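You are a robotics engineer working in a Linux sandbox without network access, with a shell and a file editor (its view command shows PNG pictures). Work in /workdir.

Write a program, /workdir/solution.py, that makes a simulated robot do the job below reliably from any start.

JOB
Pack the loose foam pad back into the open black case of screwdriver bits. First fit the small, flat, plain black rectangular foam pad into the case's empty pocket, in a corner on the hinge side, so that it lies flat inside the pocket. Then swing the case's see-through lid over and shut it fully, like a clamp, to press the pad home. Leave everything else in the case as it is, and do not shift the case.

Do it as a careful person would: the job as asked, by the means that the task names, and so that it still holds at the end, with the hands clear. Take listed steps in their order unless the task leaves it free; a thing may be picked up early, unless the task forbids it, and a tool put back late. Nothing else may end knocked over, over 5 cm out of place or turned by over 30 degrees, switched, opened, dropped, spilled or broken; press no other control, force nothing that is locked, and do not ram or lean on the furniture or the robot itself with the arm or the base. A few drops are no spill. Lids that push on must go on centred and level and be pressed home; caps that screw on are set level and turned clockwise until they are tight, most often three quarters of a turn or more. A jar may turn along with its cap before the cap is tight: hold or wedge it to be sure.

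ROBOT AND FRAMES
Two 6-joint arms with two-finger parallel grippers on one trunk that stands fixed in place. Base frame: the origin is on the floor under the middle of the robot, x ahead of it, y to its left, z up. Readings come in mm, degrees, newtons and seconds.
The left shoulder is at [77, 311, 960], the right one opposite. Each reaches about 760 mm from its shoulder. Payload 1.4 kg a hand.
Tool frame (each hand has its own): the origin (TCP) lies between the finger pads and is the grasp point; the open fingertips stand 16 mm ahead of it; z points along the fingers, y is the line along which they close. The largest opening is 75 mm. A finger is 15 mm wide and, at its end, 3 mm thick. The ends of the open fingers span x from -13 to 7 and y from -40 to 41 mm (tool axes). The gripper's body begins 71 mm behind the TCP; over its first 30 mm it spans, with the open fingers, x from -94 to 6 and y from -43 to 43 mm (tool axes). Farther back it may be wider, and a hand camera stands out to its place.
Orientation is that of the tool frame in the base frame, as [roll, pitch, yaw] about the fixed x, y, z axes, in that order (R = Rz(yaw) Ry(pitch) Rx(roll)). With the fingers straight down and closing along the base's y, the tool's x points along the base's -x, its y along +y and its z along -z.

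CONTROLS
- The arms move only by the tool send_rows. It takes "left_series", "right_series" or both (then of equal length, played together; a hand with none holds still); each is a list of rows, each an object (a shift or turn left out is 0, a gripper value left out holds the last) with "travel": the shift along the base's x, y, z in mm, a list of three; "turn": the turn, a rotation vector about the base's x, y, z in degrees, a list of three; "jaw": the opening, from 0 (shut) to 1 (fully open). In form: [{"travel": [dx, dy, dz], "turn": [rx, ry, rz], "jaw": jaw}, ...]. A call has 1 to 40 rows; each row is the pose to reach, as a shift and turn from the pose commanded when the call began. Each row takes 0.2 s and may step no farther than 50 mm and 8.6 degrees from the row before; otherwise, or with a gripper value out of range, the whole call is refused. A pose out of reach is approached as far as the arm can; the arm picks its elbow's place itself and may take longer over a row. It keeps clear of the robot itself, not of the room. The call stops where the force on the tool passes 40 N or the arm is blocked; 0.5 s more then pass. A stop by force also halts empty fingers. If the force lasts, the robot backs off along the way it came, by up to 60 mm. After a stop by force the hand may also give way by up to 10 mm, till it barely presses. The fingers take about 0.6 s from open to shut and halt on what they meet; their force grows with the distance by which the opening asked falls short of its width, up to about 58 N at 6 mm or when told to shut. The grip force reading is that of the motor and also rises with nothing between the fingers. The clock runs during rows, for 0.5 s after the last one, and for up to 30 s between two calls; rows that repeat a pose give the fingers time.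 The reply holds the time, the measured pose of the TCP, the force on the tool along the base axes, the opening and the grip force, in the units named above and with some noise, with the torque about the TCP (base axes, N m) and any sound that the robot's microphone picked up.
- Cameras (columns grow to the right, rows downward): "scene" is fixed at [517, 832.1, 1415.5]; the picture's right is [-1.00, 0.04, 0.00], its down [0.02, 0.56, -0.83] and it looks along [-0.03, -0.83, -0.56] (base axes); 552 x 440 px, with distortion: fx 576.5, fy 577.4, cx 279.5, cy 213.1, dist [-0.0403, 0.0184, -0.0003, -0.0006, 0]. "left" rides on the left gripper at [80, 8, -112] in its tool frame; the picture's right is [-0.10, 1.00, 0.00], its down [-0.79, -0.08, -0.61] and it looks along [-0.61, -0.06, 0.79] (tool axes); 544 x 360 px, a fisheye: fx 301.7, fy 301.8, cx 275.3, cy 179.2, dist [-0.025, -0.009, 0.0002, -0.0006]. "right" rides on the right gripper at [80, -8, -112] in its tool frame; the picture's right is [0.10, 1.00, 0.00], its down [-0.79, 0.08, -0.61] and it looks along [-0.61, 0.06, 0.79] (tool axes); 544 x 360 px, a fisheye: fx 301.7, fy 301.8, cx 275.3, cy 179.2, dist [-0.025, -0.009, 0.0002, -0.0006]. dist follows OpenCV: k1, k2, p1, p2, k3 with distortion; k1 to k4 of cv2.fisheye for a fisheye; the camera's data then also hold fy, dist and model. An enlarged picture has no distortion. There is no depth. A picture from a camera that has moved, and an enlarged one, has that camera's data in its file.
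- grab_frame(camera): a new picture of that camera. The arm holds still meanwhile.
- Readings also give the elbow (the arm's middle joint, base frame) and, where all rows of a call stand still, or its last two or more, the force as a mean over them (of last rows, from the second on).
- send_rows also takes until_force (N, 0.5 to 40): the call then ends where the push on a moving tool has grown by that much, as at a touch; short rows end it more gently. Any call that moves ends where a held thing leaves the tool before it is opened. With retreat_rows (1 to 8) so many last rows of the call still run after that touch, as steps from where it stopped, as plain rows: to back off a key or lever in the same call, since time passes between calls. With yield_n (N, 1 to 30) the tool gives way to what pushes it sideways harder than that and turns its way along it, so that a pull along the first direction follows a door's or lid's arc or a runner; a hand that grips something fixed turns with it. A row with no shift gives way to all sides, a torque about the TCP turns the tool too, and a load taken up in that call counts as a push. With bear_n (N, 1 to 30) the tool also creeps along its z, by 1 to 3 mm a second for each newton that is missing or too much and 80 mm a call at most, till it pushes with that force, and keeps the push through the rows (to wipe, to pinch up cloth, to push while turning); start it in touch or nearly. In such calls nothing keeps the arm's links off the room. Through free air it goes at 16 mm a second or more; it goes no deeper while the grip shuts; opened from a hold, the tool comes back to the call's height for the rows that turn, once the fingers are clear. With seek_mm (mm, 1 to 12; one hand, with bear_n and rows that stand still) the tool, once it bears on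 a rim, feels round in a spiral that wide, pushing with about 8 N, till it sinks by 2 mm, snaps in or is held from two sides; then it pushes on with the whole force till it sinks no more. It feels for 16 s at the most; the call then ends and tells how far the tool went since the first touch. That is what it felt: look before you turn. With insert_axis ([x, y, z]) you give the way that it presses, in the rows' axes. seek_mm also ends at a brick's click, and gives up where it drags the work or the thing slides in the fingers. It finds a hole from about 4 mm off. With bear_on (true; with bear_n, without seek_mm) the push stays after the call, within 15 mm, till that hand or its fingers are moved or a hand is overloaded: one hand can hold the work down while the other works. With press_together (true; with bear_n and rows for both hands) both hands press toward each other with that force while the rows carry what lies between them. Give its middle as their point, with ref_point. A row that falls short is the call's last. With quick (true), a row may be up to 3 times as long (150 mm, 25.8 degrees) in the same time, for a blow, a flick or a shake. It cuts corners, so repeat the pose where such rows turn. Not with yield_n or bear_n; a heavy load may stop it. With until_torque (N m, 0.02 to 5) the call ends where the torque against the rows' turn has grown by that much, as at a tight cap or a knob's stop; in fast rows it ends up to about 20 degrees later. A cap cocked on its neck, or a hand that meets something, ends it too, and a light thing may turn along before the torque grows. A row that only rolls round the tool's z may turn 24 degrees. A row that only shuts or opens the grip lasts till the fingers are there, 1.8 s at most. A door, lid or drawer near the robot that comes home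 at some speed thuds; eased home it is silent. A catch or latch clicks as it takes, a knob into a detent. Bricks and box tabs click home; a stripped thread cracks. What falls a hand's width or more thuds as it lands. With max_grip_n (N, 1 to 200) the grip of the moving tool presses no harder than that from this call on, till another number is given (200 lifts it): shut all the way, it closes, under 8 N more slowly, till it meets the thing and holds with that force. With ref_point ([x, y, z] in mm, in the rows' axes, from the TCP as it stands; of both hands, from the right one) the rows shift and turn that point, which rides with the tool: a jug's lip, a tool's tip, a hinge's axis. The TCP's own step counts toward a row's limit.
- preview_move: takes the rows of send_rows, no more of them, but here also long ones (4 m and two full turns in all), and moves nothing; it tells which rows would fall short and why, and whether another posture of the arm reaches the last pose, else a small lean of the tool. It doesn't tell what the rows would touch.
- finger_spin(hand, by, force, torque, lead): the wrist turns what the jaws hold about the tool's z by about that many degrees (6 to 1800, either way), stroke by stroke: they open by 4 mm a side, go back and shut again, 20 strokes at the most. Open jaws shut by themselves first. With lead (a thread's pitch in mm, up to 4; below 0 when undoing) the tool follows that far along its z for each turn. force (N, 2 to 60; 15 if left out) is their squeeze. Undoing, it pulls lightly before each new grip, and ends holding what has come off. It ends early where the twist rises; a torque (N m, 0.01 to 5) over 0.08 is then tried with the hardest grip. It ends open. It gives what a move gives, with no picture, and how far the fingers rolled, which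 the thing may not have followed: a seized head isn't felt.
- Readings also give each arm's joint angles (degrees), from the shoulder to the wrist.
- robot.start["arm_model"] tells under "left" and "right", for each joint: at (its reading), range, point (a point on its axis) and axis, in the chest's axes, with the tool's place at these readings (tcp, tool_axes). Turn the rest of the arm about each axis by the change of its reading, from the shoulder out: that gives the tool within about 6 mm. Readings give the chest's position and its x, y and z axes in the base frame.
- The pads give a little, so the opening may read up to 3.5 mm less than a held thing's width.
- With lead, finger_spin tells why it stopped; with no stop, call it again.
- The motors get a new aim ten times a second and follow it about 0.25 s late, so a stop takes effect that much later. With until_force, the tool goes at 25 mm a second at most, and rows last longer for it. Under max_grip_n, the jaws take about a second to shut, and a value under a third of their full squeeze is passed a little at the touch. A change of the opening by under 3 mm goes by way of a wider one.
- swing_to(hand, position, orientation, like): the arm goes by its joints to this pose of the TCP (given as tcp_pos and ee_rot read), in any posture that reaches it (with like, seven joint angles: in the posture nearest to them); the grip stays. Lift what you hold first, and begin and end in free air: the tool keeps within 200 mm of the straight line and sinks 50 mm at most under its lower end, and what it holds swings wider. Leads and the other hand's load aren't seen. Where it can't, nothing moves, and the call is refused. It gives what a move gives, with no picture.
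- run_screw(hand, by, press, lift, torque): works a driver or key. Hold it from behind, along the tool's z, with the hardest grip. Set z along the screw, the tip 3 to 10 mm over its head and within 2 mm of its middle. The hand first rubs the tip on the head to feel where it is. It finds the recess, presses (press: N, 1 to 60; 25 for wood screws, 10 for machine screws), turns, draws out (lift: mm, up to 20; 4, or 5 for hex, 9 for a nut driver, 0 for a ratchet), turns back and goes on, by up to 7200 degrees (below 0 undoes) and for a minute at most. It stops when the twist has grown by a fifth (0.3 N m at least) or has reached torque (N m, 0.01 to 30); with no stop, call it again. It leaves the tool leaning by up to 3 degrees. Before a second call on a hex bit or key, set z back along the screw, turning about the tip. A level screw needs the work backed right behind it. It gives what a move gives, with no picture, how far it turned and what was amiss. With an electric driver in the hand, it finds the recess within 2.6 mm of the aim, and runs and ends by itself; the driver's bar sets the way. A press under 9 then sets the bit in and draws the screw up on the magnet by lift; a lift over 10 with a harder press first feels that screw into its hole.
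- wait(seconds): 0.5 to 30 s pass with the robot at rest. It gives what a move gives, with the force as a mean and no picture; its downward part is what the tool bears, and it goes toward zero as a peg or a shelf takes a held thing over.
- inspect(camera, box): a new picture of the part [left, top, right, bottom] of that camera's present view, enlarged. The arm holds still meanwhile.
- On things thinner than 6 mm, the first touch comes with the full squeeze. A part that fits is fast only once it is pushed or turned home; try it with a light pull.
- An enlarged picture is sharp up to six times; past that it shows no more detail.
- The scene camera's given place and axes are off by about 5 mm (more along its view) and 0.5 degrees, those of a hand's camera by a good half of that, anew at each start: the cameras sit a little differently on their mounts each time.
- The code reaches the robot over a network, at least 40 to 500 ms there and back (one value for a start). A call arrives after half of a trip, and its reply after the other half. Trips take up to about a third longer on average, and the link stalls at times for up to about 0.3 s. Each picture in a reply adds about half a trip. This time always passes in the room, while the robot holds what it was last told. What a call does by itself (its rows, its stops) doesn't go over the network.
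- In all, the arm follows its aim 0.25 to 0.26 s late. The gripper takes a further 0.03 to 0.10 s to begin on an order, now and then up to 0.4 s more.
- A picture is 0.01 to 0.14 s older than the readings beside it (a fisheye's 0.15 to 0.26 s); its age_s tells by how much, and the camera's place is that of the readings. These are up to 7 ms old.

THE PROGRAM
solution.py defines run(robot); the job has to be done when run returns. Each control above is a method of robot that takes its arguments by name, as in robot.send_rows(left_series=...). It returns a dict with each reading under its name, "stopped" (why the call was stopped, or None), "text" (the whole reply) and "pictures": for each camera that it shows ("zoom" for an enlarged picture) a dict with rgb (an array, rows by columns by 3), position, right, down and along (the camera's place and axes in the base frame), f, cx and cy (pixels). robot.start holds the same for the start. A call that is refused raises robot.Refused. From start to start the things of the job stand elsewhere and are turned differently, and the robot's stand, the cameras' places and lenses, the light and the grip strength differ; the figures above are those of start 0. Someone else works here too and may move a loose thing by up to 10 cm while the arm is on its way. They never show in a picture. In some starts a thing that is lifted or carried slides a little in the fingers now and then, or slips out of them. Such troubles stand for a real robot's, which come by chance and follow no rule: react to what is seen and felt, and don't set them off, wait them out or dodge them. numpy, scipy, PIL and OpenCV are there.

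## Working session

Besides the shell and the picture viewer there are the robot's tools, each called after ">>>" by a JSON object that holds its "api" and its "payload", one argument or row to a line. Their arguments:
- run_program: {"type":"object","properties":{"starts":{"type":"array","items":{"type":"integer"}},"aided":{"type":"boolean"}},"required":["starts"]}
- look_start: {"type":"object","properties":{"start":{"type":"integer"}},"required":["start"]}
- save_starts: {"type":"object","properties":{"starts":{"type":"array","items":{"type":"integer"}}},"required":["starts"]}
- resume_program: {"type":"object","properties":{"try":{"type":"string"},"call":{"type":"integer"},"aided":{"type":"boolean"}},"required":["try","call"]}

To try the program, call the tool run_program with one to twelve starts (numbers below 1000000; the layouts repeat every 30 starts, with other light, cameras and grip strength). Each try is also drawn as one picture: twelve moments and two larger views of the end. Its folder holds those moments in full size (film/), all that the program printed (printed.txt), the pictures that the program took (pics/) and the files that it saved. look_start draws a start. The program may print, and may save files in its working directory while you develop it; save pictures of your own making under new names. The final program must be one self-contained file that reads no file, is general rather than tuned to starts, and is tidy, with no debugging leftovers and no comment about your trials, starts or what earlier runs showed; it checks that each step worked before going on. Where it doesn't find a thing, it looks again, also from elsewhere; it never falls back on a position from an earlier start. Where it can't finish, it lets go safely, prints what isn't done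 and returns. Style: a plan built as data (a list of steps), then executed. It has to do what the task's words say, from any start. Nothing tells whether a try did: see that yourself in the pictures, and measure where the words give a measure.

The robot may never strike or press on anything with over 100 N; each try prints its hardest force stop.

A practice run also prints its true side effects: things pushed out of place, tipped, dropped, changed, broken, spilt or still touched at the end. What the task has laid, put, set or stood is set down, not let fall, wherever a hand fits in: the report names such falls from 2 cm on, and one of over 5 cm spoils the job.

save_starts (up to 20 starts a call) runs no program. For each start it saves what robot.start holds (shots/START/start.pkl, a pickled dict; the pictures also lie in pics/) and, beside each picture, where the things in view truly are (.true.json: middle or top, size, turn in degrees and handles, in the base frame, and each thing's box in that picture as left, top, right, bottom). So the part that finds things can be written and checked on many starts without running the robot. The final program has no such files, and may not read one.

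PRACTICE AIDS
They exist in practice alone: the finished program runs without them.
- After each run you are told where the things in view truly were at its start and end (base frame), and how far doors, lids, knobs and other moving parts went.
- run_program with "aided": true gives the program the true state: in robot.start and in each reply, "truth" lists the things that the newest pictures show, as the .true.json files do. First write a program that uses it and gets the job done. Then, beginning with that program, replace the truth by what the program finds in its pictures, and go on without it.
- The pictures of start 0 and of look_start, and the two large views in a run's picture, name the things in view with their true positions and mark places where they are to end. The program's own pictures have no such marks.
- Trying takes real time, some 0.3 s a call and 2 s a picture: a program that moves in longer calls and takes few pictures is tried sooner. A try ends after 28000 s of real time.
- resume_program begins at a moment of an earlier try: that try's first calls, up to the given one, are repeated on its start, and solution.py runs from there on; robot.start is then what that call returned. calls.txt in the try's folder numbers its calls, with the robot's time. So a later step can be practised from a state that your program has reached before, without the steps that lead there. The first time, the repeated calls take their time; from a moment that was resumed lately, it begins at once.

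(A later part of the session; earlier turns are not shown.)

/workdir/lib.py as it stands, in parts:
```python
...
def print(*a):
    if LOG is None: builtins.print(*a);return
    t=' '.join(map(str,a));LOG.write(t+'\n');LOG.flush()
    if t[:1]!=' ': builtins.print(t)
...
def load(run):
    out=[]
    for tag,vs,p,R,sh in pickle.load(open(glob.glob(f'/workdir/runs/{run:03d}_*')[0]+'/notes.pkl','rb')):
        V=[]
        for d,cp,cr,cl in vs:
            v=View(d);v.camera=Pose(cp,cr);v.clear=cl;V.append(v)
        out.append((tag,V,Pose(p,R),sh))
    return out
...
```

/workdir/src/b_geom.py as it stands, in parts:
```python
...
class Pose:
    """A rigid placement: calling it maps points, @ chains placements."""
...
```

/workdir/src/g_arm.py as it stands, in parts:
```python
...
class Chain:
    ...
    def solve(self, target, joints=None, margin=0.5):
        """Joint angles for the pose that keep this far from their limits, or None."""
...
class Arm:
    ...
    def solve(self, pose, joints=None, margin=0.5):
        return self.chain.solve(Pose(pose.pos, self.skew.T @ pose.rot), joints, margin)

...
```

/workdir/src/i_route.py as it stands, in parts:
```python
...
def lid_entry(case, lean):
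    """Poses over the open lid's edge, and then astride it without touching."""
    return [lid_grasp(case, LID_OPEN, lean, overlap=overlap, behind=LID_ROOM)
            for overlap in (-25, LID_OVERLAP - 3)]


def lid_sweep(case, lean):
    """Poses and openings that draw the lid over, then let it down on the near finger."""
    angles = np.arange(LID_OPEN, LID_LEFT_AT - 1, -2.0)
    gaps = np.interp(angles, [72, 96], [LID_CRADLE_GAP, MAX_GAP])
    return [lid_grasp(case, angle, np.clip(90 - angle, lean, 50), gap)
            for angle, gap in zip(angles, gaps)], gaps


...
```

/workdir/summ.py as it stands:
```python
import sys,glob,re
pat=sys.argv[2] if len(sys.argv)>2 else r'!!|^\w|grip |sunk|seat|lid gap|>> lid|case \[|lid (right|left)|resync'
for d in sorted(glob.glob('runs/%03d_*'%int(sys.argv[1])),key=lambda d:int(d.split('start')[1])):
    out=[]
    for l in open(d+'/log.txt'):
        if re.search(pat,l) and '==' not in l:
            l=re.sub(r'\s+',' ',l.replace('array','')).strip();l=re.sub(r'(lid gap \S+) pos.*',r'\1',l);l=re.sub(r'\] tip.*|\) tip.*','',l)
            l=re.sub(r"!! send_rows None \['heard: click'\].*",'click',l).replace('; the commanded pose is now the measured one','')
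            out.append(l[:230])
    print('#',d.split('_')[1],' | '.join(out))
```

```bash
cd /workdir; python summ.py 21 | cut -c1-1300; grep -e "track case" runs/021_start3/log.txt | tail -1; cat > t22.py <<'E'
from lib import *
class R: pass
robot=R();robot.start=pickle.load(open('shots/3/start.pkl','rb'))
A=Arm(robot,'right');case=Pose([490,-97,722])
for lean in (8,20,30):
    j=None;J=[]
    for p in lid_entry(case,lean)+lid_sweep(case,lean)[0]:
        j=A.solve(p,j);J.append(j)
    J=np.array(J);print(lean,J.min(0),J.max(0),J[-1])
E
OMP_NUM_THREADS=1 python t22.py
```

```text
# start1 grip right 20 True | grip the pad: the pad is not where it should be | grip right 26 True | grip along -0.6 height 3.9 cant 0.7 gap 30.1 force 12.4 | grip along 0.4 height 3.8 cant 0.9 gap 30.1 force 12.1 | case [547.23 -49.76 711.59] skew [ 2.8 -4.74 1.29] | overhang 3.8 sunk 2.6 | seat tips at [-1.88 0.8 13.73] | lid right 20 | case [544.7 -46.57 705.46] skew [-0.41 -5.42 0.05] | >> lid behind (123.7, [569.0, -101.0, 742.0] | >> lid swept (19.7, [569.0, -101.0, 742.0] | click | lid gap 1.4
# start2 grip left 32 True | reach for the pad: the hand camera does not show the pad | grip left 32 True | grip along -0.0 height 4.4 cant 1.2 gap 30.2 force 13.2 | grip along -0.2 height 4.4 cant 1.1 gap 30.2 force 13.9 | case [543.76 -36.98 714.08] skew [ 0.58 -2.82 1.7 ] | overhang 4.4 sunk 2.1 | seat tips at [-1.38 0.07 12.78] | lid right 16 | case [543.32 -31.96 727.15] skew [-0.67 6.23 -0.64] | >> lid behind (123.8, [570.0, -100.0, 742.0] | >> lid swept (17.0, [569.0, -100.0, 742.0] | click | lid gap 1.6
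# start3 grip left 32 True | grip along -0.3 height 3.3 cant 0.0 gap 30.2 force 14.3 | grip along -0.2 height 3.5 cant 0.0 gap 30.2 force 14.9 | case [491.03 -97.69 722.61] skew [0.52 1.21 0.83] | overhang 3.5 sunk 1.5 | overhang 3.5 sunk 1.8 | overhang 3.5 sunk 0.3 | overhang 3.5 sunk 3.0 | seat tips at [-2.27 -2.49 14.24] | swing the lid over: neither hand can reach the lid | swing the lid over: neither hand can reach the lid | swing the lid over: neither hand can reach the lid | swing the lid over: neither hand can reach the lid | swing the lid over: neither hand can reach the lid | swing the lid over: neither hand can reach the lid | swing the lid over: neither hand can reach the lid | swing the lid over: neither hand can reach the lid | swing the lid over: neither hand can reach the lid | Not done: swing the lid over; shut the lid fully
# start4 grip left 20 False | grip left 20 False | grip along 0.5 height 5.7 cant 0.0 gap 30.0 force 12.5 | bring the pad to the case: the pad needs another grip to reach the pocket | grip right 32 True | grip along -0.7 height 4.5 cant 0.0 gap 30.2 force 13.9 | grip along -0.5 height 4.7 cant 0.2 gap 30.2 force 13.5 | case [592.5 -41.91 718.8 ] skew [-1.13 -0.5 -0.68] | overhang 4.7 sunk 4.1 | seat tips at [-2.72 -0.42 14.26] | lid right 27 | case [594.86 -41.66 717.34] skew [-2.23 0.25 -1.47] | >> lid behind (123.9, [619.0, -99.0, 742.0] | >> lid swept (17.8, [619.0, -99.0, 742.0] | click | lid gap 1.9
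# start5 grip right 29 True | grip along 2.6 height 4.0 cant 0.0 gap 30.1 force 11.4 | grip along 3.0 height 3.6 cant 0.0 gap 30.1 force 11.7 | case [543.05 -87.98 720.83] skew [-1. -0.07 -2.24] | overhang 3.6 sunk 2.9 | seat tips at [-3. -0.89 13.98] | lid right 8 | case [545.25 -89.5 720.06] skew [-2.75 2.33 -2.25] | >> lid behind (123.5, [570.0, -149.0, 742.0] | >> lid swept (16.0, [570.0, -149.0, 742.0] | click | lid gap 2.5
# start6 grip left 26 True | grip along -0.7 height 4.6 cant 1.0 gap 30.5 force 7.1 | grip along -0.1 height 4.6 cant 1.2 gap 30.5 force 7.1 | case [542.21 1.67 723.92] skew [0.67 2.19 1.19] | overhang 4.6 sunk 2.5 | seat tips at [-2.94 0.94 13.69] | lid right 20 | case [544.36 9.12 718.71] skew [-2.17 0.94 -2.51] | >> lid behind (123.9, [569.0, -50.0, 742.0] | >> lid swept (16.1, [569.0, -50.0, 742.0] | click | lid gap 1.9
  track case pos [491.39 -96.52 723.89] rot [ 0.16 -0.15] hd 0.0 share 0.87
8 [ 10.99  20.67  67.26 -52.91  69.93 -78.4 ] [ 23.78  51.94 150.56  53.32  86.77 -73.58] [ 23.78  29.   150.56 -52.91  86.77 -74.95]
20 [ 12.01  20.67  88.55 -52.91  72.52 -78.16] [ 23.78  43.35 150.56  28.54  86.77 -73.58] [ 23.78  29.   150.56 -52.91  86.77 -74.95]
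30 [ 12.92  20.67 101.43 -52.91  74.85 -78.42] [ 23.78  39.61 150.56   8.78  86.77 -73.59] [ 23.78  29.   150.56 -52.91  86.77 -74.95]
```

```bash
cd /workdir && ls && wc -l src/*.py lib.py && cat src/a_head.py src/b_geom.py src/c_view.py
```

```text
__pycache__
dev.py
devsol.py
exp_grasp.py
fit1.pkl
fit1.py
fit2.pkl
fit2.py
kin.py
lib.py
mont.py
pics
runs
shots
show.py
solution.py
src
start0
summ.py
t1.py
t10.py
t11.py
t12.py
t13.py
t14.py
t15.py
t16.py
t17.py
t18.py
t19.py
t2.py
t20.py
t21.py
t22.py
t3.py
t4.py
t5.py
t6.py
t7.py
t8.py
t9.py
   60 src/a_head.py
   64 src/b_geom.py
  152 src/c_view.py
   85 src/d_models.py
   42 src/e_find.py
  184 src/g_arm.py
  107 src/h_look.py
  116 src/i_route.py
  375 src/j_job.py
   81 lib.py
 1266 total
"""Pack the foam pad into the bit case and shut the lid.

Units are mm, degrees and newtons. The case's frame has its origin on the table under the
middle of the empty pocket, x toward the hinge, y away from the bits and z up.
"""
from collections import namedtuple

import cv2
import numpy as np
from scipy.ndimage import map_coordinates
from scipy.spatial.transform import Rotation

TABLE_Z = 720.0
WORK_AREA = ((250.0, 720.0), (-330.0, 430.0))

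PAD_HALF = np.array([19.5, 15.5, 4.5])
PAD_ROUNDING = 2.0

CASE_X, CASE_Y, CASE_CORNER = (-70.0, 25.0), (-140.0, 20.0), 11.5
CASE_MIDDLE = (-22.5, -30.0, 15.0)
RIM_Z, FLOOR_Z, WALL, BEVEL = 22.0, 3.0, 3.0, 1.0
CROSS_DIVIDER_X, LONG_DIVIDER_Y, DIVIDER_Z = (-24.5, -20.5), (-20.7, -17.3), 21.5
LABEL_X, LABEL_Y, LABEL_Z = (-39.5, -27.2), (-11.3, 11.0), 12.5

HINGE = np.array([27.0, -60.0, 22.0])
LID_LENGTH, LID_DEPTH, LID_OPEN = 97.0, 14.0, 124.0

LID_PROP = ((62.0, -118.0, 0.0), (104.0, -2.0, 55.0))
BITS_Y, BITS_Z = -24.0, 31.0

TIP_CORNER = np.array([6.5, 0.0, 16.0])
GRIP_X, TIP_HEIGHT, APPROACH_GAP = -2.5, 4.5, 48.0
PAD_VIEW = (35.0, 55.0)
GRIP_FORCE, RELEASE_GAP = 10.0, 34.5
POCKET_MOUTH, SEATED_Z = np.array([-0.35, 0.15, 23.2]), 13.5
LOOKOUTS = ((350.0, 200.0, 900.0), (400.0, 60.0, 900.0))
LID_GRASP_Y, LID_OVERLAP, LID_ROOM = -75.0, 22.0, 12.0
LID_CRADLE_GAP, LID_LEFT_AT, LID_VIEW = 36.0, 34.0, (-50.0, -55.0, 45.0)
LID_LEANS = (8, 12, 16, 20, 24, 27, 30)
HOVER = 3.5
PRESS_SPOT, PRESS_LEAN, PRESS_DEPTHS = (-57.0, -60.0, 36.0), 25.0, (8.0, 20.0, 45.0)
MAX_SETBACKS = 8
CARRY_HEIGHT = 34.0
BESIDE_CASE, RELAY_PLACE = (-50.0, 70.0, CARRY_HEIGHT), (-60.0, 90.0, 0.0)
INSERT_LEANS, RELAY_LEANS = (20, 23, 26, 29, 32, 35), (20, 14, 26, 8, 32, 38)

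FINGER_SECTIONS = ((16.0, (-3.5, 6.5), (0.0, 2.8)), (-11.0, (-29.0, 7.0), (0.5, 7.5)),
                   (-60.0, (-65.0, 8.0), (1.0, 28.0)))
MAX_GAP, MAX_ROWS = 75.0, 40
REST_PLACE = (300.0, 400.0, 985.0)
JOINT_MARGIN = np.array([4.0, 4.0, 42.0, 3.0, 4.0, 4.0])
JOINT_DRAG = np.array([0.18, 0.75, 0.25, 0.32, 0.32, 0.25])

UP = np.array([0.0, 0.0, 1.0])


class Unfinished(Exception):
    """A step could not be completed."""


# ---------------------------------------------------------------- geometry

def turn(x=0.0, y=0.0, z=0.0):
    """Rotation by these angles about the fixed x, y and z axes, in that order."""
    return Rotation.from_euler("xyz", [x, y, z], degrees=True).as_matrix()


def turn_vector(rot):
    return np.degrees(cv2.Rodrigues(rot)[0][:, 0])


def turn_by(vector):
    return cv2.Rodrigues(np.radians(vector))[0]


def unit(v):
    return v / np.linalg.norm(v, axis=-1, keepdims=True)


def grid(*axes):
    """All combinations of the given values, one to a row."""
    return np.stack(np.meshgrid(*axes, indexing="ij"), -1).reshape(-1, len(axes)).astype(float)


class Pose:
    """A rigid placement: calling it maps points, @ chains placements."""

    def __init__(self, pos=(0.0, 0.0, 0.0), rot=np.eye(3)):
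        self.pos, self.rot = np.array(pos, float), np.array(rot, float)

    def __call__(self, points):
        return np.asarray(points, float) @ self.rot.T + self.pos

    def __matmul__(self, other):
        return Pose(self(other.pos), self.rot @ other.rot)

    def inverse(self):
        return Pose(-self.rot.T @ self.pos, self.rot.T)

    def shifted(self, shift):
        return Pose(self.pos + shift, self.rot)

    def offset_to(self, other):
        """Shift and rotation vector that lead to the other pose."""
        return np.r_[other.pos - self.pos, turn_vector(other.rot @ self.rot.T)]

    def moved(self, offset):
        return Pose(self.pos + offset[:3], turn_by(offset[3:]) @ self.rot)

    def way_to(self, other, stride, swing=6.0):
        """Evenly spaced poses on the straight way to the other pose, that one included."""
        offset = self.offset_to(other)
        count = int(max(np.linalg.norm(offset[:3]) / stride, np.linalg.norm(offset[3:]) / swing)) + 1
        return [self.moved(offset * (k + 1) / count) for k in range(count)]

    @property
    def heading(self):
        return float(np.degrees(np.arctan2(self.rot[1, 0], self.rot[0, 0])))

    @property
    def slant(self):
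        return float(np.degrees(np.arccos(np.clip(self.rot[2, 2], -1, 1))))


# ---------------------------------------------------------------- pictures

class View:
    """A picture with its camera, and a mask of what is known to hide the scene."""

    def __init__(self, picture):
        self.data = picture
        self.rgb = np.asarray(picture["rgb"], np.float32)
        self.gray = cv2.GaussianBlur(self.rgb.mean(2), (0, 0), 0.6)
        self.camera = Pose(picture["position"],
                           np.column_stack([picture[k] for k in ("right", "down", "along")]))
        self.focal = picture["f"]
        self.clear = np.zeros(self.gray.shape, np.uint8)
        self.clear[2:-2, 2:-2] = 1

    def pixels(self, points):
        x, y, z = np.moveaxis((points - self.camera.pos) @ self.camera.rot, -1, 0)
        k = self.data.get("dist")
        if self.data.get("model") == "fisheye":
            r = np.hypot(x, y) + 1e-9
            a = np.minimum(np.arctan2(r, z), 1.4)
            scale = a * (1 + k[0] * a**2 + k[1] * a**4 + k[2] * a**6 + k[3] * a**8) / r
        else:
            scale = 1 / np.maximum(z, 1e-3)
            if k is not None:
                r2 = np.minimum((x * x + y * y) * scale**2, 1.0)
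                scale = scale * (1 + k[0] * r2 + k[1] * r2**2)
        return np.stack([self.data["cx"] + self.focal * scale * x,
                         self.data["cy"] + self.data.get("fy", self.focal) * scale * y], -1)

    def sample(self, points, image=None):
        uv = self.pixels(points)
        return map_coordinates(self.gray if image is None else image, [uv[..., 1], uv[..., 0]],
                               order=1, mode="nearest")

    def sees(self, points):
        uv = self.pixels(points)
        return map_coordinates(self.clear, [uv[..., 1], uv[..., 0]], order=0) > 0

    def hide(self, corners, margin):
        """Marks the picture of the convex body with these corners as hidden."""
        between = (corners[:, None] + corners[None]).reshape(-1, 3) / 2
        hull = cv2.convexHull(np.clip(self.pixels(between), -3000, 3000).astype(np.int32))
        depth = np.linalg.norm(corners - self.camera.pos, axis=1).mean()
        cv2.fillConvexPoly(self.clear, hull, 0)
        cv2.polylines(self.clear, [hull], True, 0, max(1, int(2 * margin * self.focal / depth)))


def edge_rows(points, tangents, bright, contrast, sigma):
    """Edge samples: place, direction, the brighter side, least contrast, uncertainty."""
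    count = len(points)
    return np.column_stack([points, np.broadcast_to(tangents, (count, 3)),
                            np.broadcast_to(bright, (count, 3)),
                            np.full(count, contrast), np.full(count, sigma)])


def line_edge(start, end, bright, contrast, sigma, spacing=1.5):
    start, end = np.array(start, float), np.array(end, float)
    count = max(2, int(np.linalg.norm(end - start) / spacing))
    steps = (np.arange(count)[:, None] + 0.5) / count
    return edge_rows(start + steps * (end - start), unit(end - start), bright, contrast, sigma)


def silhouette(corners, rounding, eye, contrast, sigma, spacing):
    """Outline of a dark convex body, the hull of its corners grown by the rounding."""
    middle = corners.mean(0)
    ahead = unit(middle - eye)
    side = unit(np.cross(ahead, [0.31, 0.52, 0.09]))
    rays = corners - eye
    flat = rays @ np.column_stack([side, np.cross(ahead, side)]) / (rays @ ahead)[:, None]
    starts = corners[cv2.convexHull(flat.astype(np.float32), returnPoints=False)[:, 0]]
    spans = np.roll(starts, -1, 0) - starts
    lengths = np.linalg.norm(spans, axis=1)
    outward = unit(np.cross(spans, starts - eye))
    outward *= np.sign(((starts - middle) * outward).sum(1))[:, None]
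    counts = np.maximum(1, np.round(lengths / spacing)).astype(int)
    which = np.repeat(np.arange(len(starts)), counts)
    steps = np.concatenate([(np.arange(n) + 0.5) / n for n in counts])[:, None]
    points = starts[which] + steps * spans[which] + rounding * outward[which]
    return edge_rows(points, unit(spans)[which], outward[which], contrast, sigma)


def find_edges(view, rows, pose, reach):
    """Searches the picture across each edge sample.

    Gives the samples' places, search directions, offsets found (NaN where there is no
    edge) and uncertainties, for the samples that are in view.
    """
    points, tangents = pose(rows[:, :3]), rows[:, 3:6] @ pose.rot.T
    rays = points - view.camera.pos
    across = unit(np.cross(tangents, rays))
    across *= np.sign((across * (rows[:, 6:9] @ pose.rot.T)).sum(1) + 1e-9)[:, None]
    pixel = np.linalg.norm(rays, axis=1) / view.focal
    seen = view.sees(points) & view.sees(points + 3 * pixel[:, None] * across)
    points, tangents, across, pixel, rows = (a[seen] for a in (points, tangents, across, pixel, rows))
    if not len(points):
        return points, across, pixel, pixel
    step = max(0.6 * np.median(pixel), reach / 24)
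    offsets = step * np.arange(-int(reach / step) - 4, int(reach / step) + 5)
    line = points[:, None] + offsets[None, :, None] * across[:, None]
    profile = sum(view.sample(line + (k * 1.5 * pixel[:, None] * tangents)[:, None])
                  for k in (-1, 0, 1)) / 3
    rise = profile[:, 4:] - profile[:, :-4]
    offsets = offsets[2:-2]
    peaks = (rise[:, 1:-1] >= rise[:, :-2]) & (rise[:, 1:-1] >= rise[:, 2:])
    near = np.exp(-0.5 * (offsets[1:-1] / (reach + step)) ** 2)
    best = np.argmax(peaks * rise[:, 1:-1] * near, axis=1) + 1
    index = np.arange(len(points))
    before, top, after = (rise[index, best + k] for k in (-1, 0, 1))
    found = offsets[best] + step * 0.5 * (before - after) / np.minimum(before - 2 * top + after, -1e-6)
    level = profile[index, best + 2] + 8
    good = peaks[index, best - 1] & (top / level > rows[:, 9])
    return points, across, np.where(good, found, np.nan), np.hypot(rows[:, 10], 0.3 * pixel)


def edge_offset(view, rows, pose, reach):
    """How far a straight edge lies from its samples, or NaN if the view shows no such edge."""
    found = find_edges(view, rows, pose, reach)[2]
    sound = found[~np.isnan(found)]
    agreeing = np.abs(sound - np.median(sound)) < 0.6 if len(sound) else sound
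    return np.median(sound) if agreeing.sum() > 0.6 * len(rows) else np.nan


def fit_pose(views, outline, start, spread, reaches, pivot=(0, 0, 0)):
    """Fits a body's edges to the views, searching less far in each round.

    The spread tells how far the pose may lie from the start, in mm and degrees along the
    base's axes. Gives the pose and the share of the edges in view that agree with it.
    """
    to_pivot = Pose(pivot)
    anchor = pose = start @ to_pivot
    prior = np.diag(1 / np.asarray(spread, float) ** 2)
    share = 0.0
    for reach in reaches:
        body = pose @ to_pivot.inverse()
        parts = [find_edges(v, outline(body.inverse()(v.camera.pos)), body, reach) for v in views]
        points, across, found, sigma = (np.concatenate(a) for a in zip(*parts))
        good = ~np.isnan(found)
        if good.sum() < 8:
            return body, 0.0
        jac = np.hstack([across, np.radians(np.cross(points - pose.pos, across))])[good]
        found, sigma = found[good], sigma[good]
        pull, change = prior @ pose.offset_to(anchor), np.zeros(6)
        for tolerance in reach * np.array([1, 0.6, 0.4, 0.25, 0.2, 0.2]):
            scale = np.hypot(sigma, tolerance)
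            weight = 1 / (4 * scale**2 * (1 + ((found - jac @ change) / scale) ** 2) ** 2)
            change = np.linalg.solve(jac.T * weight @ jac + prior, jac.T @ (weight * found) + pull)
        pose = pose.moved(change)
        share = np.sum(np.abs(found - jac @ change) < 2 * sigma + 0.15) / len(good)
    return pose @ to_pivot.inverse(), float(share)
```

```bash
cd /workdir && cat src/d_models.py src/e_find.py src/g_arm.py
```

```text
# ---------------------------------------------------------------- shapes

def rounded_rectangle(xs, ys, radius, inset):
    """Corner arcs of a rounded rectangle, drawn in by the inset, and their outward normals."""
    angles = np.radians(np.arange(4)[:, None] * 90 + np.linspace(0, 90, 6))
    normals = np.stack([np.cos(angles), np.sin(angles)], -1)
    centres = np.array([[xs[1] - radius, ys[1] - radius], [xs[0] + radius, ys[1] - radius],
                        [xs[0] + radius, ys[0] + radius], [xs[1] - radius, ys[0] + radius]])
    return (centres[:, None] + (radius - inset) * normals).reshape(-1, 2)


def at_height(points, z):
    return np.column_stack([points, np.full(len(points), z)])


def case_corners():
    ring = rounded_rectangle(CASE_X, CASE_Y, CASE_CORNER, BEVEL)
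    return np.vstack([at_height(ring, BEVEL), at_height(ring, RIM_Z - BEVEL)])


def case_outline(eye):
    """The case against the table; on the hinge side the lid makes the edge less sure."""
    rows = silhouette(case_corners(), BEVEL, eye, 0.3, 0.15, 2.0)
    by_hinge = rows[:, 0] > CASE_X[1] - 2
    rows[by_hinge, 10] = 0.4
    return rows[~(by_hinge & (rows[:, 1] < LONG_DIVIDER_Y[1]))]


def case_details(eye):
    """The outline, the magnetiser's label and the lit tops of the dividers."""
    inner_x, inner_y = (CASE_X[0] + WALL, CASE_X[1] - WALL), CASE_Y[1] - WALL
    rows = [case_outline(eye)]
    for side, sign in ((0, 1), (1, -1)):
        x, y = CROSS_DIVIDER_X[side], LONG_DIVIDER_Y[side]
        rows.append(line_edge([x, LONG_DIVIDER_Y[1] + 2, DIVIDER_Z], [x, inner_y - 2, DIVIDER_Z],
                              [sign, 0, 0], 0.05, 0.2))
        rows.append(line_edge([inner_x[0] + 2, y, DIVIDER_Z], [inner_x[1] - 2, y, DIVIDER_Z],
                              [0, sign, 0], 0.05, 0.3, 3.0))
        x, y = LABEL_X[side], LABEL_Y[side]
        rows.append(line_edge([x, LABEL_Y[0] + 1, LABEL_Z], [x, LABEL_Y[1] - 1, LABEL_Z],
                              [sign, 0, 0], 0.2, 0.2))
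        rows.append(line_edge([LABEL_X[0] + 1, y, LABEL_Z], [LABEL_X[1] - 1, y, LABEL_Z],
                              [0, sign, 0], 0.2, 0.15, 1.0))
    return np.vstack(rows)


def case_front(eye):
    """The part of the outline that a shut lid leaves in view from the front."""
    rows = case_outline(eye)
    return rows[(rows[:, 0] < CASE_X[0] + CASE_CORNER + 2) & (rows[:, 2] < RIM_Z - 3)]


def lid_pose(angle):
    """The lid's frame in the case's: on the hinge, and like the case's when the lid is shut."""
    return Pose(HINGE, turn(y=angle))


def lid_corners(angle):
    return lid_pose(angle)(grid([-LID_LENGTH, 0], np.subtract(CASE_Y, HINGE[1]), [0, LID_DEPTH]))


def pad_corners(inset=0.0):
    return grid([-1, 1], [-1, 1], [-1, 1]) * (PAD_HALF - inset)


def pad_outline(eye):
    return silhouette(pad_corners(PAD_ROUNDING), PAD_ROUNDING, eye, 0.15, 0.1, 1.0)



PALM = grid([-94, 8], [-52, 52], [-58, -105])


def finger_corners(gap, side, part):
    """Corners of a finger's tip (part 0) or root (part 1) in the tool's frame."""
    return np.array([[x, side * (gap / 2 + y), z]
                     for z, xs, ys in FINGER_SECTIONS[part:part + 2] for x in xs for y in ys])


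def finger_outline(gap, eye):
    rows = np.vstack([silhouette(finger_corners(gap, side, 0), 0.0, eye, 0.2, 0.15, 0.6)
                      for side in (-1, 1)])
    return rows[rows[:, 2] > -5]


# ---------------------------------------------------------------- finding things

def footprint(corners, eye, cell, size):
    """Which cells of the table a convex body covers, as seen from the eye."""
    shadow = corners[:, :2] + (corners[:, :2] - eye[:2]) * corners[:, 2:] / np.maximum(
        eye[2] - corners[:, 2:], 5)
    mask = np.zeros((2 * size + 1,) * 2, np.uint8)
    return cv2.fillConvexPoly(mask, cv2.convexHull(np.int32(shadow[:, ::-1] / cell + size + 0.5)), 1)


def dark_places(view, corners, covers, headings, area, cell):
    """Poses on the table where a dark body stands out, the clearest first.

    What the covers (convex bodies that go with it) hide is left out of the comparison.
    """
    size = int(np.linalg.norm(corners, axis=1).max() / cell) + 20
    xs, ys = (np.arange(low - size * cell, high + size * cell, cell) for low, high in area)
    table = at_height(grid(xs, ys), TABLE_Z).reshape(len(xs), len(ys), 3)
    seen = view.sees(table).astype(np.float32)
    level = cv2.morphologyEx(np.log(view.sample(table) + 10), cv2.MORPH_OPEN, np.ones((3, 3))) * seen
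    eye = view.camera.pos - table.mean((0, 1))
    scores = []
    for heading in headings:
        body, *hidden = (footprint(c @ turn(z=heading).T, eye, cell, size) for c in [corners] + covers)
        free = 1 - np.max([0 * body] + hidden, axis=0)
        ring = cv2.dilate(body, np.ones((9, 9))) - cv2.dilate(body, np.ones((3, 3)))
        stats = []
        for mask in (cv2.erode(body * free, np.ones((3, 3))), ring * free):
            kernel = np.float32(mask / max(mask.sum(), 1))
            share, total, square = (cv2.filter2D(a, -1, kernel, borderType=cv2.BORDER_CONSTANT)
                                    for a in (seen, level, level * level))
            mean, square = total / np.maximum(share, 0.01), square / np.maximum(share, 0.01)
            stats.append((share, mean, np.sqrt(np.maximum(square - mean**2, 0))))
        (share_in, dark, mottle_in), (share_out, light, mottle_out) = stats
        scores.append((light - dark - mottle_in - mottle_out) * (share_in > 0.6) * (share_out > 0.4))
    table, scores = table[size:-size, size:-size], np.array(scores)[:, size:-size, size:-size]
    best, which = scores.max(0), scores.argmax(0)
    peaks = np.argwhere((best >= cv2.dilate(best, np.ones((15, 15)))) & (best > 0.2))
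    return [Pose(table[i, j], turn(z=headings[which[i, j]]))
            for i, j in sorted(peaks, key=lambda p: -best[p[0], p[1]])]


# ---------------------------------------------------------------- arms

def pointing(heading, lean):
    """Fingers down, tipped toward the heading by the lean, and closing across the heading."""
    return turn(z=heading) @ turn(y=-lean) @ np.diag([-1.0, 1.0, -1.0])


class Chain:
    """The kinematics of one arm."""

    def __init__(self, start, side):
        model = start["arm_model"][side]
        self.used = np.linalg.norm(model["axis"], axis=1) > 0
        self.home, self.limits, self.points, axes = (
            np.array(model[key], float)[self.used] for key in ("at", "range", "point", "axis"))
        self.axes = unit(axes)
        self.points += start["chest position"]
        self.tool = Pose(np.add(model["tcp"], start["chest position"]),
                         Rotation.from_matrix(np.transpose(model["tool_axes"])).as_matrix())

    def links(self, joints):
        """The tool's pose, and each joint's point and axis."""
        link, points, axes = Pose(), [], []
        for point, axis, angle in zip(self.points, self.axes, joints - self.home):
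            points.append(link(point))
            axes.append(link.rot @ axis)
            rot = turn_by(axis * angle)
            link = link @ Pose(point - rot @ point, rot)
        return link @ self.tool, np.array(points), np.array(axes)

    def solve(self, target, joints=None, margin=0.5):
        """Joint angles for the pose that keep this far from their limits, or None."""
        joints = self.home if joints is None else joints
        weights = np.array([1, 1, 1, 3, 3, 3])
        misses = [np.inf] * 4
        while len(misses) < 60:
            tool, points, axes = self.links(joints)
            error = tool.offset_to(target) * weights
            misses.append(np.linalg.norm(error))
            if misses[-1] < 0.02:
                return joints
            if misses[-1] > 0.9 * misses[-5]:
                break
            jac = np.hstack([np.radians(np.cross(axes, tool.pos - points)), axes]) * weights
            step = np.linalg.solve(jac @ jac.T + 0.005 * np.eye(len(joints)), jac @ error)
            joints = np.clip(joints + step * min(1, 20 / np.abs(step).max()),
                             self.limits[:, 0] + margin, self.limits[:, 1] - margin)
        return None


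class Arm:
    """One arm with its hand camera.

    Poses are those of the real tool: the readings, turned by the tilt error that the camera
    last showed. Each joint is led by the angle that its friction holds it back.
    """

    def __init__(self, robot, side):
        self.robot, self.side = robot, side
        self.chain = Chain(robot.start, side)
        self.reply = robot.start
        self.skew = np.eye(3)
        self.stated_mount = self.pose.inverse() @ View(robot.start["pictures"][side]).camera
        self.mount, self.mount_share = self.stated_mount, 0.0
        self.drag = JOINT_DRAG
        self.bias = np.zeros(len(self.drag))
        self.command, self.command_known = self.stated_pose, True
        self.outward = 1 if side == "left" else -1
        self.rest = Pose(np.multiply(REST_PLACE, [1, self.outward, 1]), pointing(0, 0))

    def read(self, name):
        return np.array(self.reply[f"{self.side}_{name}"], float)

    @property
    def stated_pose(self):
        return Pose(self.read("tcp_pos"), turn(*self.read("ee_rot")))

    @property
    def pose(self):
        return Pose(self.stated_pose.pos, self.skew @ self.stated_pose.rot)

    @property
    def joints(self):
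        stated = self.read("joint angles")[self.chain.used]
        solved = self.chain.solve(self.stated_pose, stated, -5)
        return stated if solved is None else solved

    @property
    def gap(self):
        return float(self.read("finger_gap"))

    def solve(self, pose, joints=None, margin=0.5):
        return self.chain.solve(Pose(pose.pos, self.skew.T @ pose.rot), joints, margin)

    def reaches(self, poses, margin=JOINT_MARGIN):
        """Whether the poses can be taken one after another, well inside the joints' ranges."""
        joints = None
        for pose in poses:
            joints = self.solve(pose, joints, margin)
            if joints is None:
                return False
        return True

    def send(self, rows, **options):
        self.reply = self.robot.send_rows(**{f"{self.side}_series": rows}, **options)

    def drive(self, path, gaps=None, **options):
        """Takes the joints along the path; tells whether that went without a stop."""
        anchor = self.joints
        sense, aims = np.zeros(len(anchor)), []
        for joints in path:
            turned = np.abs(joints - anchor) > 0.05
            sense = np.where(turned, np.sign(joints - anchor), sense)
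            anchor = np.where(turned, joints, anchor)
            aims.append(joints + self.bias + sense * self.drag)
        for first in range(0, len(aims), MAX_ROWS):
            rows = []
            for k, aim in enumerate(aims[first:first + MAX_ROWS], first):
                offset = self.command.offset_to(self.chain.links(aim)[0])
                rows.append({"travel": offset[:3].tolist(), "turn": offset[3:].tolist()})
                if gaps is not None:
                    rows[-1]["jaw"] = float(gaps[k] / MAX_GAP)
            self.send(rows, **options)
            if self.reply["stopped"] or "out of reach" in self.reply["text"]:
                self.command, self.command_known = self.stated_pose, False
                return False
            self.command = self.command.moved(offset)
        if not self.command_known and np.count_nonzero(sense) > 3:
            trace("resync", self.command.offset_to(self.chain.links(self.joints + self.bias + sense * self.drag)[0]))
            self.command = self.chain.links(self.joints + self.bias + sense * self.drag)[0]
            self.command_known = True
        short = np.clip(path[-1] - self.joints, -0.3, 0.3)
        self.bias = np.clip(self.bias + 0.25 * short * np.abs(sense), -0.8, 0.8)
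        self.drag = np.clip(self.drag + 0.15 * short * sense, 0.5 * JOINT_DRAG, 1.5 * JOINT_DRAG)
        return True

    def follow(self, poses, gaps=None, **options):
        path = [self.joints]
        for pose in poses:
            path.append(self.solve(pose, path[-1]))
            if path[-1] is None:
                raise Unfinished(f"the {self.side} arm cannot reach {np.round(pose.pos)}")
        return self.drive(path[1:], gaps, **options)

    def move(self, *targets, stride=25.0, **options):
        """Goes straight from target to target, by about the stride in each row."""
        poses = [self.pose]
        for target in targets:
            poses += poses[-1].way_to(target, stride)
        return self.follow(poses[1:] + poses[-1:], **options)

    def settle(self, target, miss, tries=8):
        """Goes to the target, again and again till miss(pose) is under 1; tells whether it is."""
        for _ in range(tries):
            if miss(self.pose) < 1 or not self.move(target, stride=6):
                break
            trace("settle", self.pose.offset_to(target))
        return miss(self.pose) < 1

    def sinking(self):
        """The tool's shift for each mm that it sinks when only the shoulder turns, and that turn."""
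        tool, points, axes = self.chain.links(self.joints)
        rate = np.radians(np.cross(axes[1], tool.pos - points[1]))
        return rate / -rate[2], np.eye(len(axes))[1] / -rate[2]

    def sink(self, depth):
        """Lowers the tool by the shoulder alone, so that no other joint can stick or jump."""
        joints, step = self.joints, self.sinking()[1]
        depths = np.linspace(0, depth, int(abs(depth) / 1.5) + 2)[1:]
        return self.drive([joints + step * d for d in [*depths, depth]])

    def set_gap(self, gap):
        """Works the fingers, with the joints' lead taken off so that the arm stays put."""
        self.drive([self.joints])
        self.send([{"jaw": float(gap / MAX_GAP)}], max_grip_n=GRIP_FORCE)

    def level(self, thing, heading=None):
        """Corrects the turn error by a thing known to lie level; gives its corrected pose."""
        change = turn(z=thing.heading if heading is None else heading) @ thing.rot.T
        pivot = self.pose.pos
        self.skew = change @ self.skew
        return Pose(pivot + change @ (thing.pos - pivot), change @ thing.rot)
```

```bash
cd /workdir && cat src/h_look.py src/i_route.py
```

```text
# ---------------------------------------------------------------- looking

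class Sight:
    """A new picture of one camera, from which parts can be enlarged."""

    tilt = 0.7

    def __init__(self, robot, name):
        self.robot, self.name = robot, name
        self.correction, self.covers = Pose(), []
        self.picture = robot.grab_frame(camera=name)["pictures"][name]

    def view(self, picture):
        view = View(picture)
        view.camera = self.correction @ view.camera
        for corners in self.covers:
            view.hide(corners, 1.5)
        return view

    @property
    def wide(self):
        return self.view(self.picture)

    def enlarge(self, points, margin):
        """An enlarged view of the points and of the margin (mm) around them."""
        wide = self.wide
        size = np.array(wide.gray.shape[::-1])
        pixels = np.clip(wide.pixels(points), 0, size)
        depth = np.linalg.norm(points - wide.camera.pos, axis=1).min()
        half = np.clip(np.ptp(pixels, axis=0).max() / 2 + margin * wide.focal / depth, 30, size[1] / 2)
        middle = np.clip((pixels.min(0) + pixels.max(0)) / 2, half, size - half)
        box = [int(v) for v in np.r_[middle - half, middle + half]]
        return self.view(self.robot.inspect(camera=self.name, box=box)["pictures"]["zoom"])


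class HandSight(Sight):
    """A hand camera's picture, with the arm's corrections and the fingers masked out."""

    tilt = 4.0

    def __init__(self, arm):
        super().__init__(arm.robot, arm.side)
        stated = View(self.picture).camera
        tool = stated @ arm.stated_mount.inverse()
        self.tool = Pose(tool.pos, arm.skew @ tool.rot)
        self.correction = self.tool @ arm.mount @ stated.inverse()
        self.covers = [self.tool(finger_corners(arm.gap, side, part))
                       for side in (-1, 1) for part in (0, 1)] + [self.tool(PALM)]


def measure_mount(arm):
    """Finds where the camera really sits from where it shows the fingertips."""
    sight = HandSight(arm)
    sight.covers = []
    tips = np.vstack([finger_corners(arm.gap, side, 0) for side in (-1, 1)])
    view = sight.enlarge(sight.tool(tips), 5)
    fingers, share = fit_pose([view], lambda eye: finger_outline(arm.gap, eye), sight.tool,
                              [3, 3, 3, 0.3, 0.3, 0.3], [5, 3, 2, 1, 0.6, 0.5])
    note("fingers", [view], lambda eye: finger_outline(arm.gap, eye), fingers, share)
    if share > arm.mount_share:
        arm.mount, arm.mount_share = fingers.inverse() @ sight.tool @ arm.mount, share


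def around(pose, reach):
    return tuple((middle - reach, middle + reach) for middle in pose.pos[:2])


def match_case(sight, guesses):
    """The case, fitted from the best of these guesses, or None."""
    wide, spread = sight.wide, [12, 12, 10, sight.tilt, sight.tilt, 5]
    fits = [fit_pose([wide], case_details, guess, spread, [10, 8, 5, 4, 3, 2, 1.5], CASE_MIDDLE)
            for guess in guesses]
    for pose, _ in sorted(fits, key=lambda fit: -fit[1])[:2]:
        view = sight.enlarge(pose(case_corners()), 10)
        view.hide(pose(lid_corners(LID_OPEN)), 1)
        pose, share = fit_pose([view], case_details, pose, spread, [3, 2, 1.5, 1], CASE_MIDDLE)
        note("spot case", [view], case_details, pose, share)
        if share > 0.55:
            return pose
    return None


def spot_case(sight, area):
    """The open case, somewhere in this area, or None."""
    covers = [lid_corners(LID_OPEN), grid([20, 60], [-160, 40], [0, RIM_Z])]
    places = dark_places(sight.wide, case_corners(), covers, np.arange(-30, 31, 6), area, 3)
    return match_case(sight, places[:4])


def spot_pad(sight, area):
    """The pad lying on the table in this area, or None."""
    lying = Pose([0, 0, PAD_HALF[2]])
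    for pose in dark_places(sight.wide, lying(pad_corners()), [], np.arange(0, 180, 12), area, 1.5)[:3]:
        pose = pose @ lying
        view = sight.enlarge(pose(pad_corners()), 10)
        pose, share = fit_pose([view], pad_outline, pose, [12, 12, 10, sight.tilt, sight.tilt, 15],
                               [7, 5, 4, 3, 2, 1.5, 1, 0.6])
        note("spot pad", [view], pad_outline, pose, share)
        if share > 0.7:
            return pose
    return None


def on_table(pose, height):
    return Pose([*pose.pos[:2], TABLE_Z + height], turn(z=pose.heading))


# ---------------------------------------------------------------- routes

def hand_points(gap):
    """Points spread over the fingers, the palm, the wrist and the hand camera."""
    points = [grid(np.linspace(-94, 8, 6), np.linspace(-45, 45, 5), [-71, -100]),
              grid([-80, -44, -8], [-36, 0, 36], [-130, -165, -200]),
              grid([20, 40, 62, 98], [-24, 0, 24], [-96, -130])]
    for side in (-1, 1):
        for part in (0, 1):
            corners = finger_corners(gap, side, part)
            points.append((corners[:, None] + corners[None]).reshape(-1, 3) / 2)
    return np.vstack(points)


def clearance(tool, body, case, lid_angle=LID_OPEN):
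    """How far the tool's body keeps from the case with its bits, its lid and the prop behind it."""
    points = (case.inverse() @ tool)(body)
    boxes = [(points, (CASE_X[0], CASE_Y[0] - 20, 0), (CASE_X[1], CASE_Y[1], RIM_Z)),
             (points, (CASE_X[0], CASE_Y[0], 0), (CASE_X[1], BITS_Y, BITS_Z)),
             (points, *LID_PROP),
             (lid_pose(lid_angle).inverse()(points), (-LID_LENGTH - 3, -80, -8), (0, 80, LID_DEPTH))]
    return min(np.linalg.norm(p - np.clip(p, low, high), axis=1).min() for p, low, high in boxes)


def grip_pose(pad, lean, back=0.0, up=0.0):
    """The tool's pose for holding the pad by its upper half, or back and up from there."""
    return fingertips_at(pad, [GRIP_X - back, 0, TIP_HEIGHT - PAD_HALF[2] + up], lean)


def fingertips_at(frame, place, lean):
    """The tool's pose that has the fingertips' lowest corners at this place of the frame."""
    rot = pointing(0, lean)
    return frame @ Pose(place - rot @ TIP_CORNER, rot)


def pad_at(case, x, y, z):
    """The pad, lined up with the case, with the middle of its underside at this place."""
    return case @ Pose([x, y, z + PAD_HALF[2]])


def can_pick(arm, pad, lean, case):
    poses = [grip_pose(pad, lean, *offset) for offset in (PAD_VIEW, (0, 30), (0, 0))]
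    hand = hand_points(APPROACH_GAP)
    return all(clearance(pose, hand, case) > 10 for pose in poses) and arm.reaches(poses)


def can_insert(arm, lean, case):
    places = (BESIDE_CASE, (0, 0, CARRY_HEIGHT))
    return arm.reaches([grip_pose(pad_at(case, *place), lean) for place in places])


def choose_grip(arms, pad, case):
    """Arm, lean and pad pose for picking, and whether that arm can go on to the pocket."""
    pads = [pad, pad @ Pose(rot=turn(z=180))]
    for direct, leans in ((True, INSERT_LEANS), (False, RELAY_LEANS)):
        for lean in leans:
            for arm in arms:
                if (can_insert(arm, lean, case) if direct
                        else can_pick(arm, pad_at(case, *RELAY_PLACE), lean, case)):
                    for turned in pads:
                        if can_pick(arm, turned, lean, case):
                            return arm, lean, turned, direct
    raise Unfinished("neither hand can reach the pad")


def lid_grasp(case, angle, lean, gap=MAX_GAP, overlap=LID_OVERLAP, behind=0.0):
    """The tool astride the lid's free edge, the far finger against its outer corner."""
    corner = lid_pose(angle)([-LID_LENGTH, LID_GRASP_Y - HINGE[1], LID_DEPTH])
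    rot = turn(y=-lean) @ pointing(90, 22)
    touch = [0, np.sign(rot[0, 1]) * (gap / 2 - behind), TIP_CORNER[2] - overlap]
    return case @ Pose(corner - rot @ touch, rot)


def lid_entry(case, lean):
    """Poses over the open lid's edge, and then astride it without touching."""
    return [lid_grasp(case, LID_OPEN, lean, overlap=overlap, behind=LID_ROOM)
            for overlap in (-25, LID_OVERLAP - 3)]


def lid_sweep(case, lean):
    """Poses and openings that draw the lid over, then let it down on the near finger."""
    angles = np.arange(LID_OPEN, LID_LEFT_AT - 1, -2.0)
    gaps = np.interp(angles, [72, 96], [LID_CRADLE_GAP, MAX_GAP])
    return [lid_grasp(case, angle, np.clip(90 - angle, lean, 50), gap)
            for angle, gap in zip(angles, gaps)], gaps


def choose_lid_hand(arms, case):
    """The arm and the least lean with which the lid can be swung."""
    for margin in (JOINT_MARGIN, 0.6 * JOINT_MARGIN):
        for arm in arms:
            for lean in LID_LEANS:
                if arm.reaches(lid_entry(case, lean) + lid_sweep(case, lean)[0], margin):
                    return arm, lean
    raise Unfinished("neither hand can reach the lid")


def travel(arm, target, room, stride=35.0):
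    """Takes the lowest way to the target that is in reach and has room(pose) enough."""
    start, shoulder = arm.pose, arm.chain.points[1]
    least = min(20, room(start), room(target)) - 3
    for lift, pull in grid([0, 20, 40, 80, 130], [0, 40, 90]):
        stops = [pose.shifted(UP * np.clip(TABLE_Z + 200 - pose.pos[2], 0, lift)
                              + pull * unit((shoulder - pose.pos) * [1, 1, 0]))
                 for pose in (start, target) if lift or pull]
        poses = [start]
        for stop in stops + [target]:
            poses += poses[-1].way_to(stop, stride)
        if all(room(pose) > least for pose in poses) and arm.reaches(poses[1:], 1.0):
            trace("travel", arm.side, lift, pull, len(poses))
            if not arm.follow(poses[1:] + [target]):
                raise Unfinished(f"the {arm.side} arm was stopped ({arm.reply['stopped']})")
            return
    raise Unfinished(f"the {arm.side} arm finds no clear way to {np.round(target.pos)}")
```

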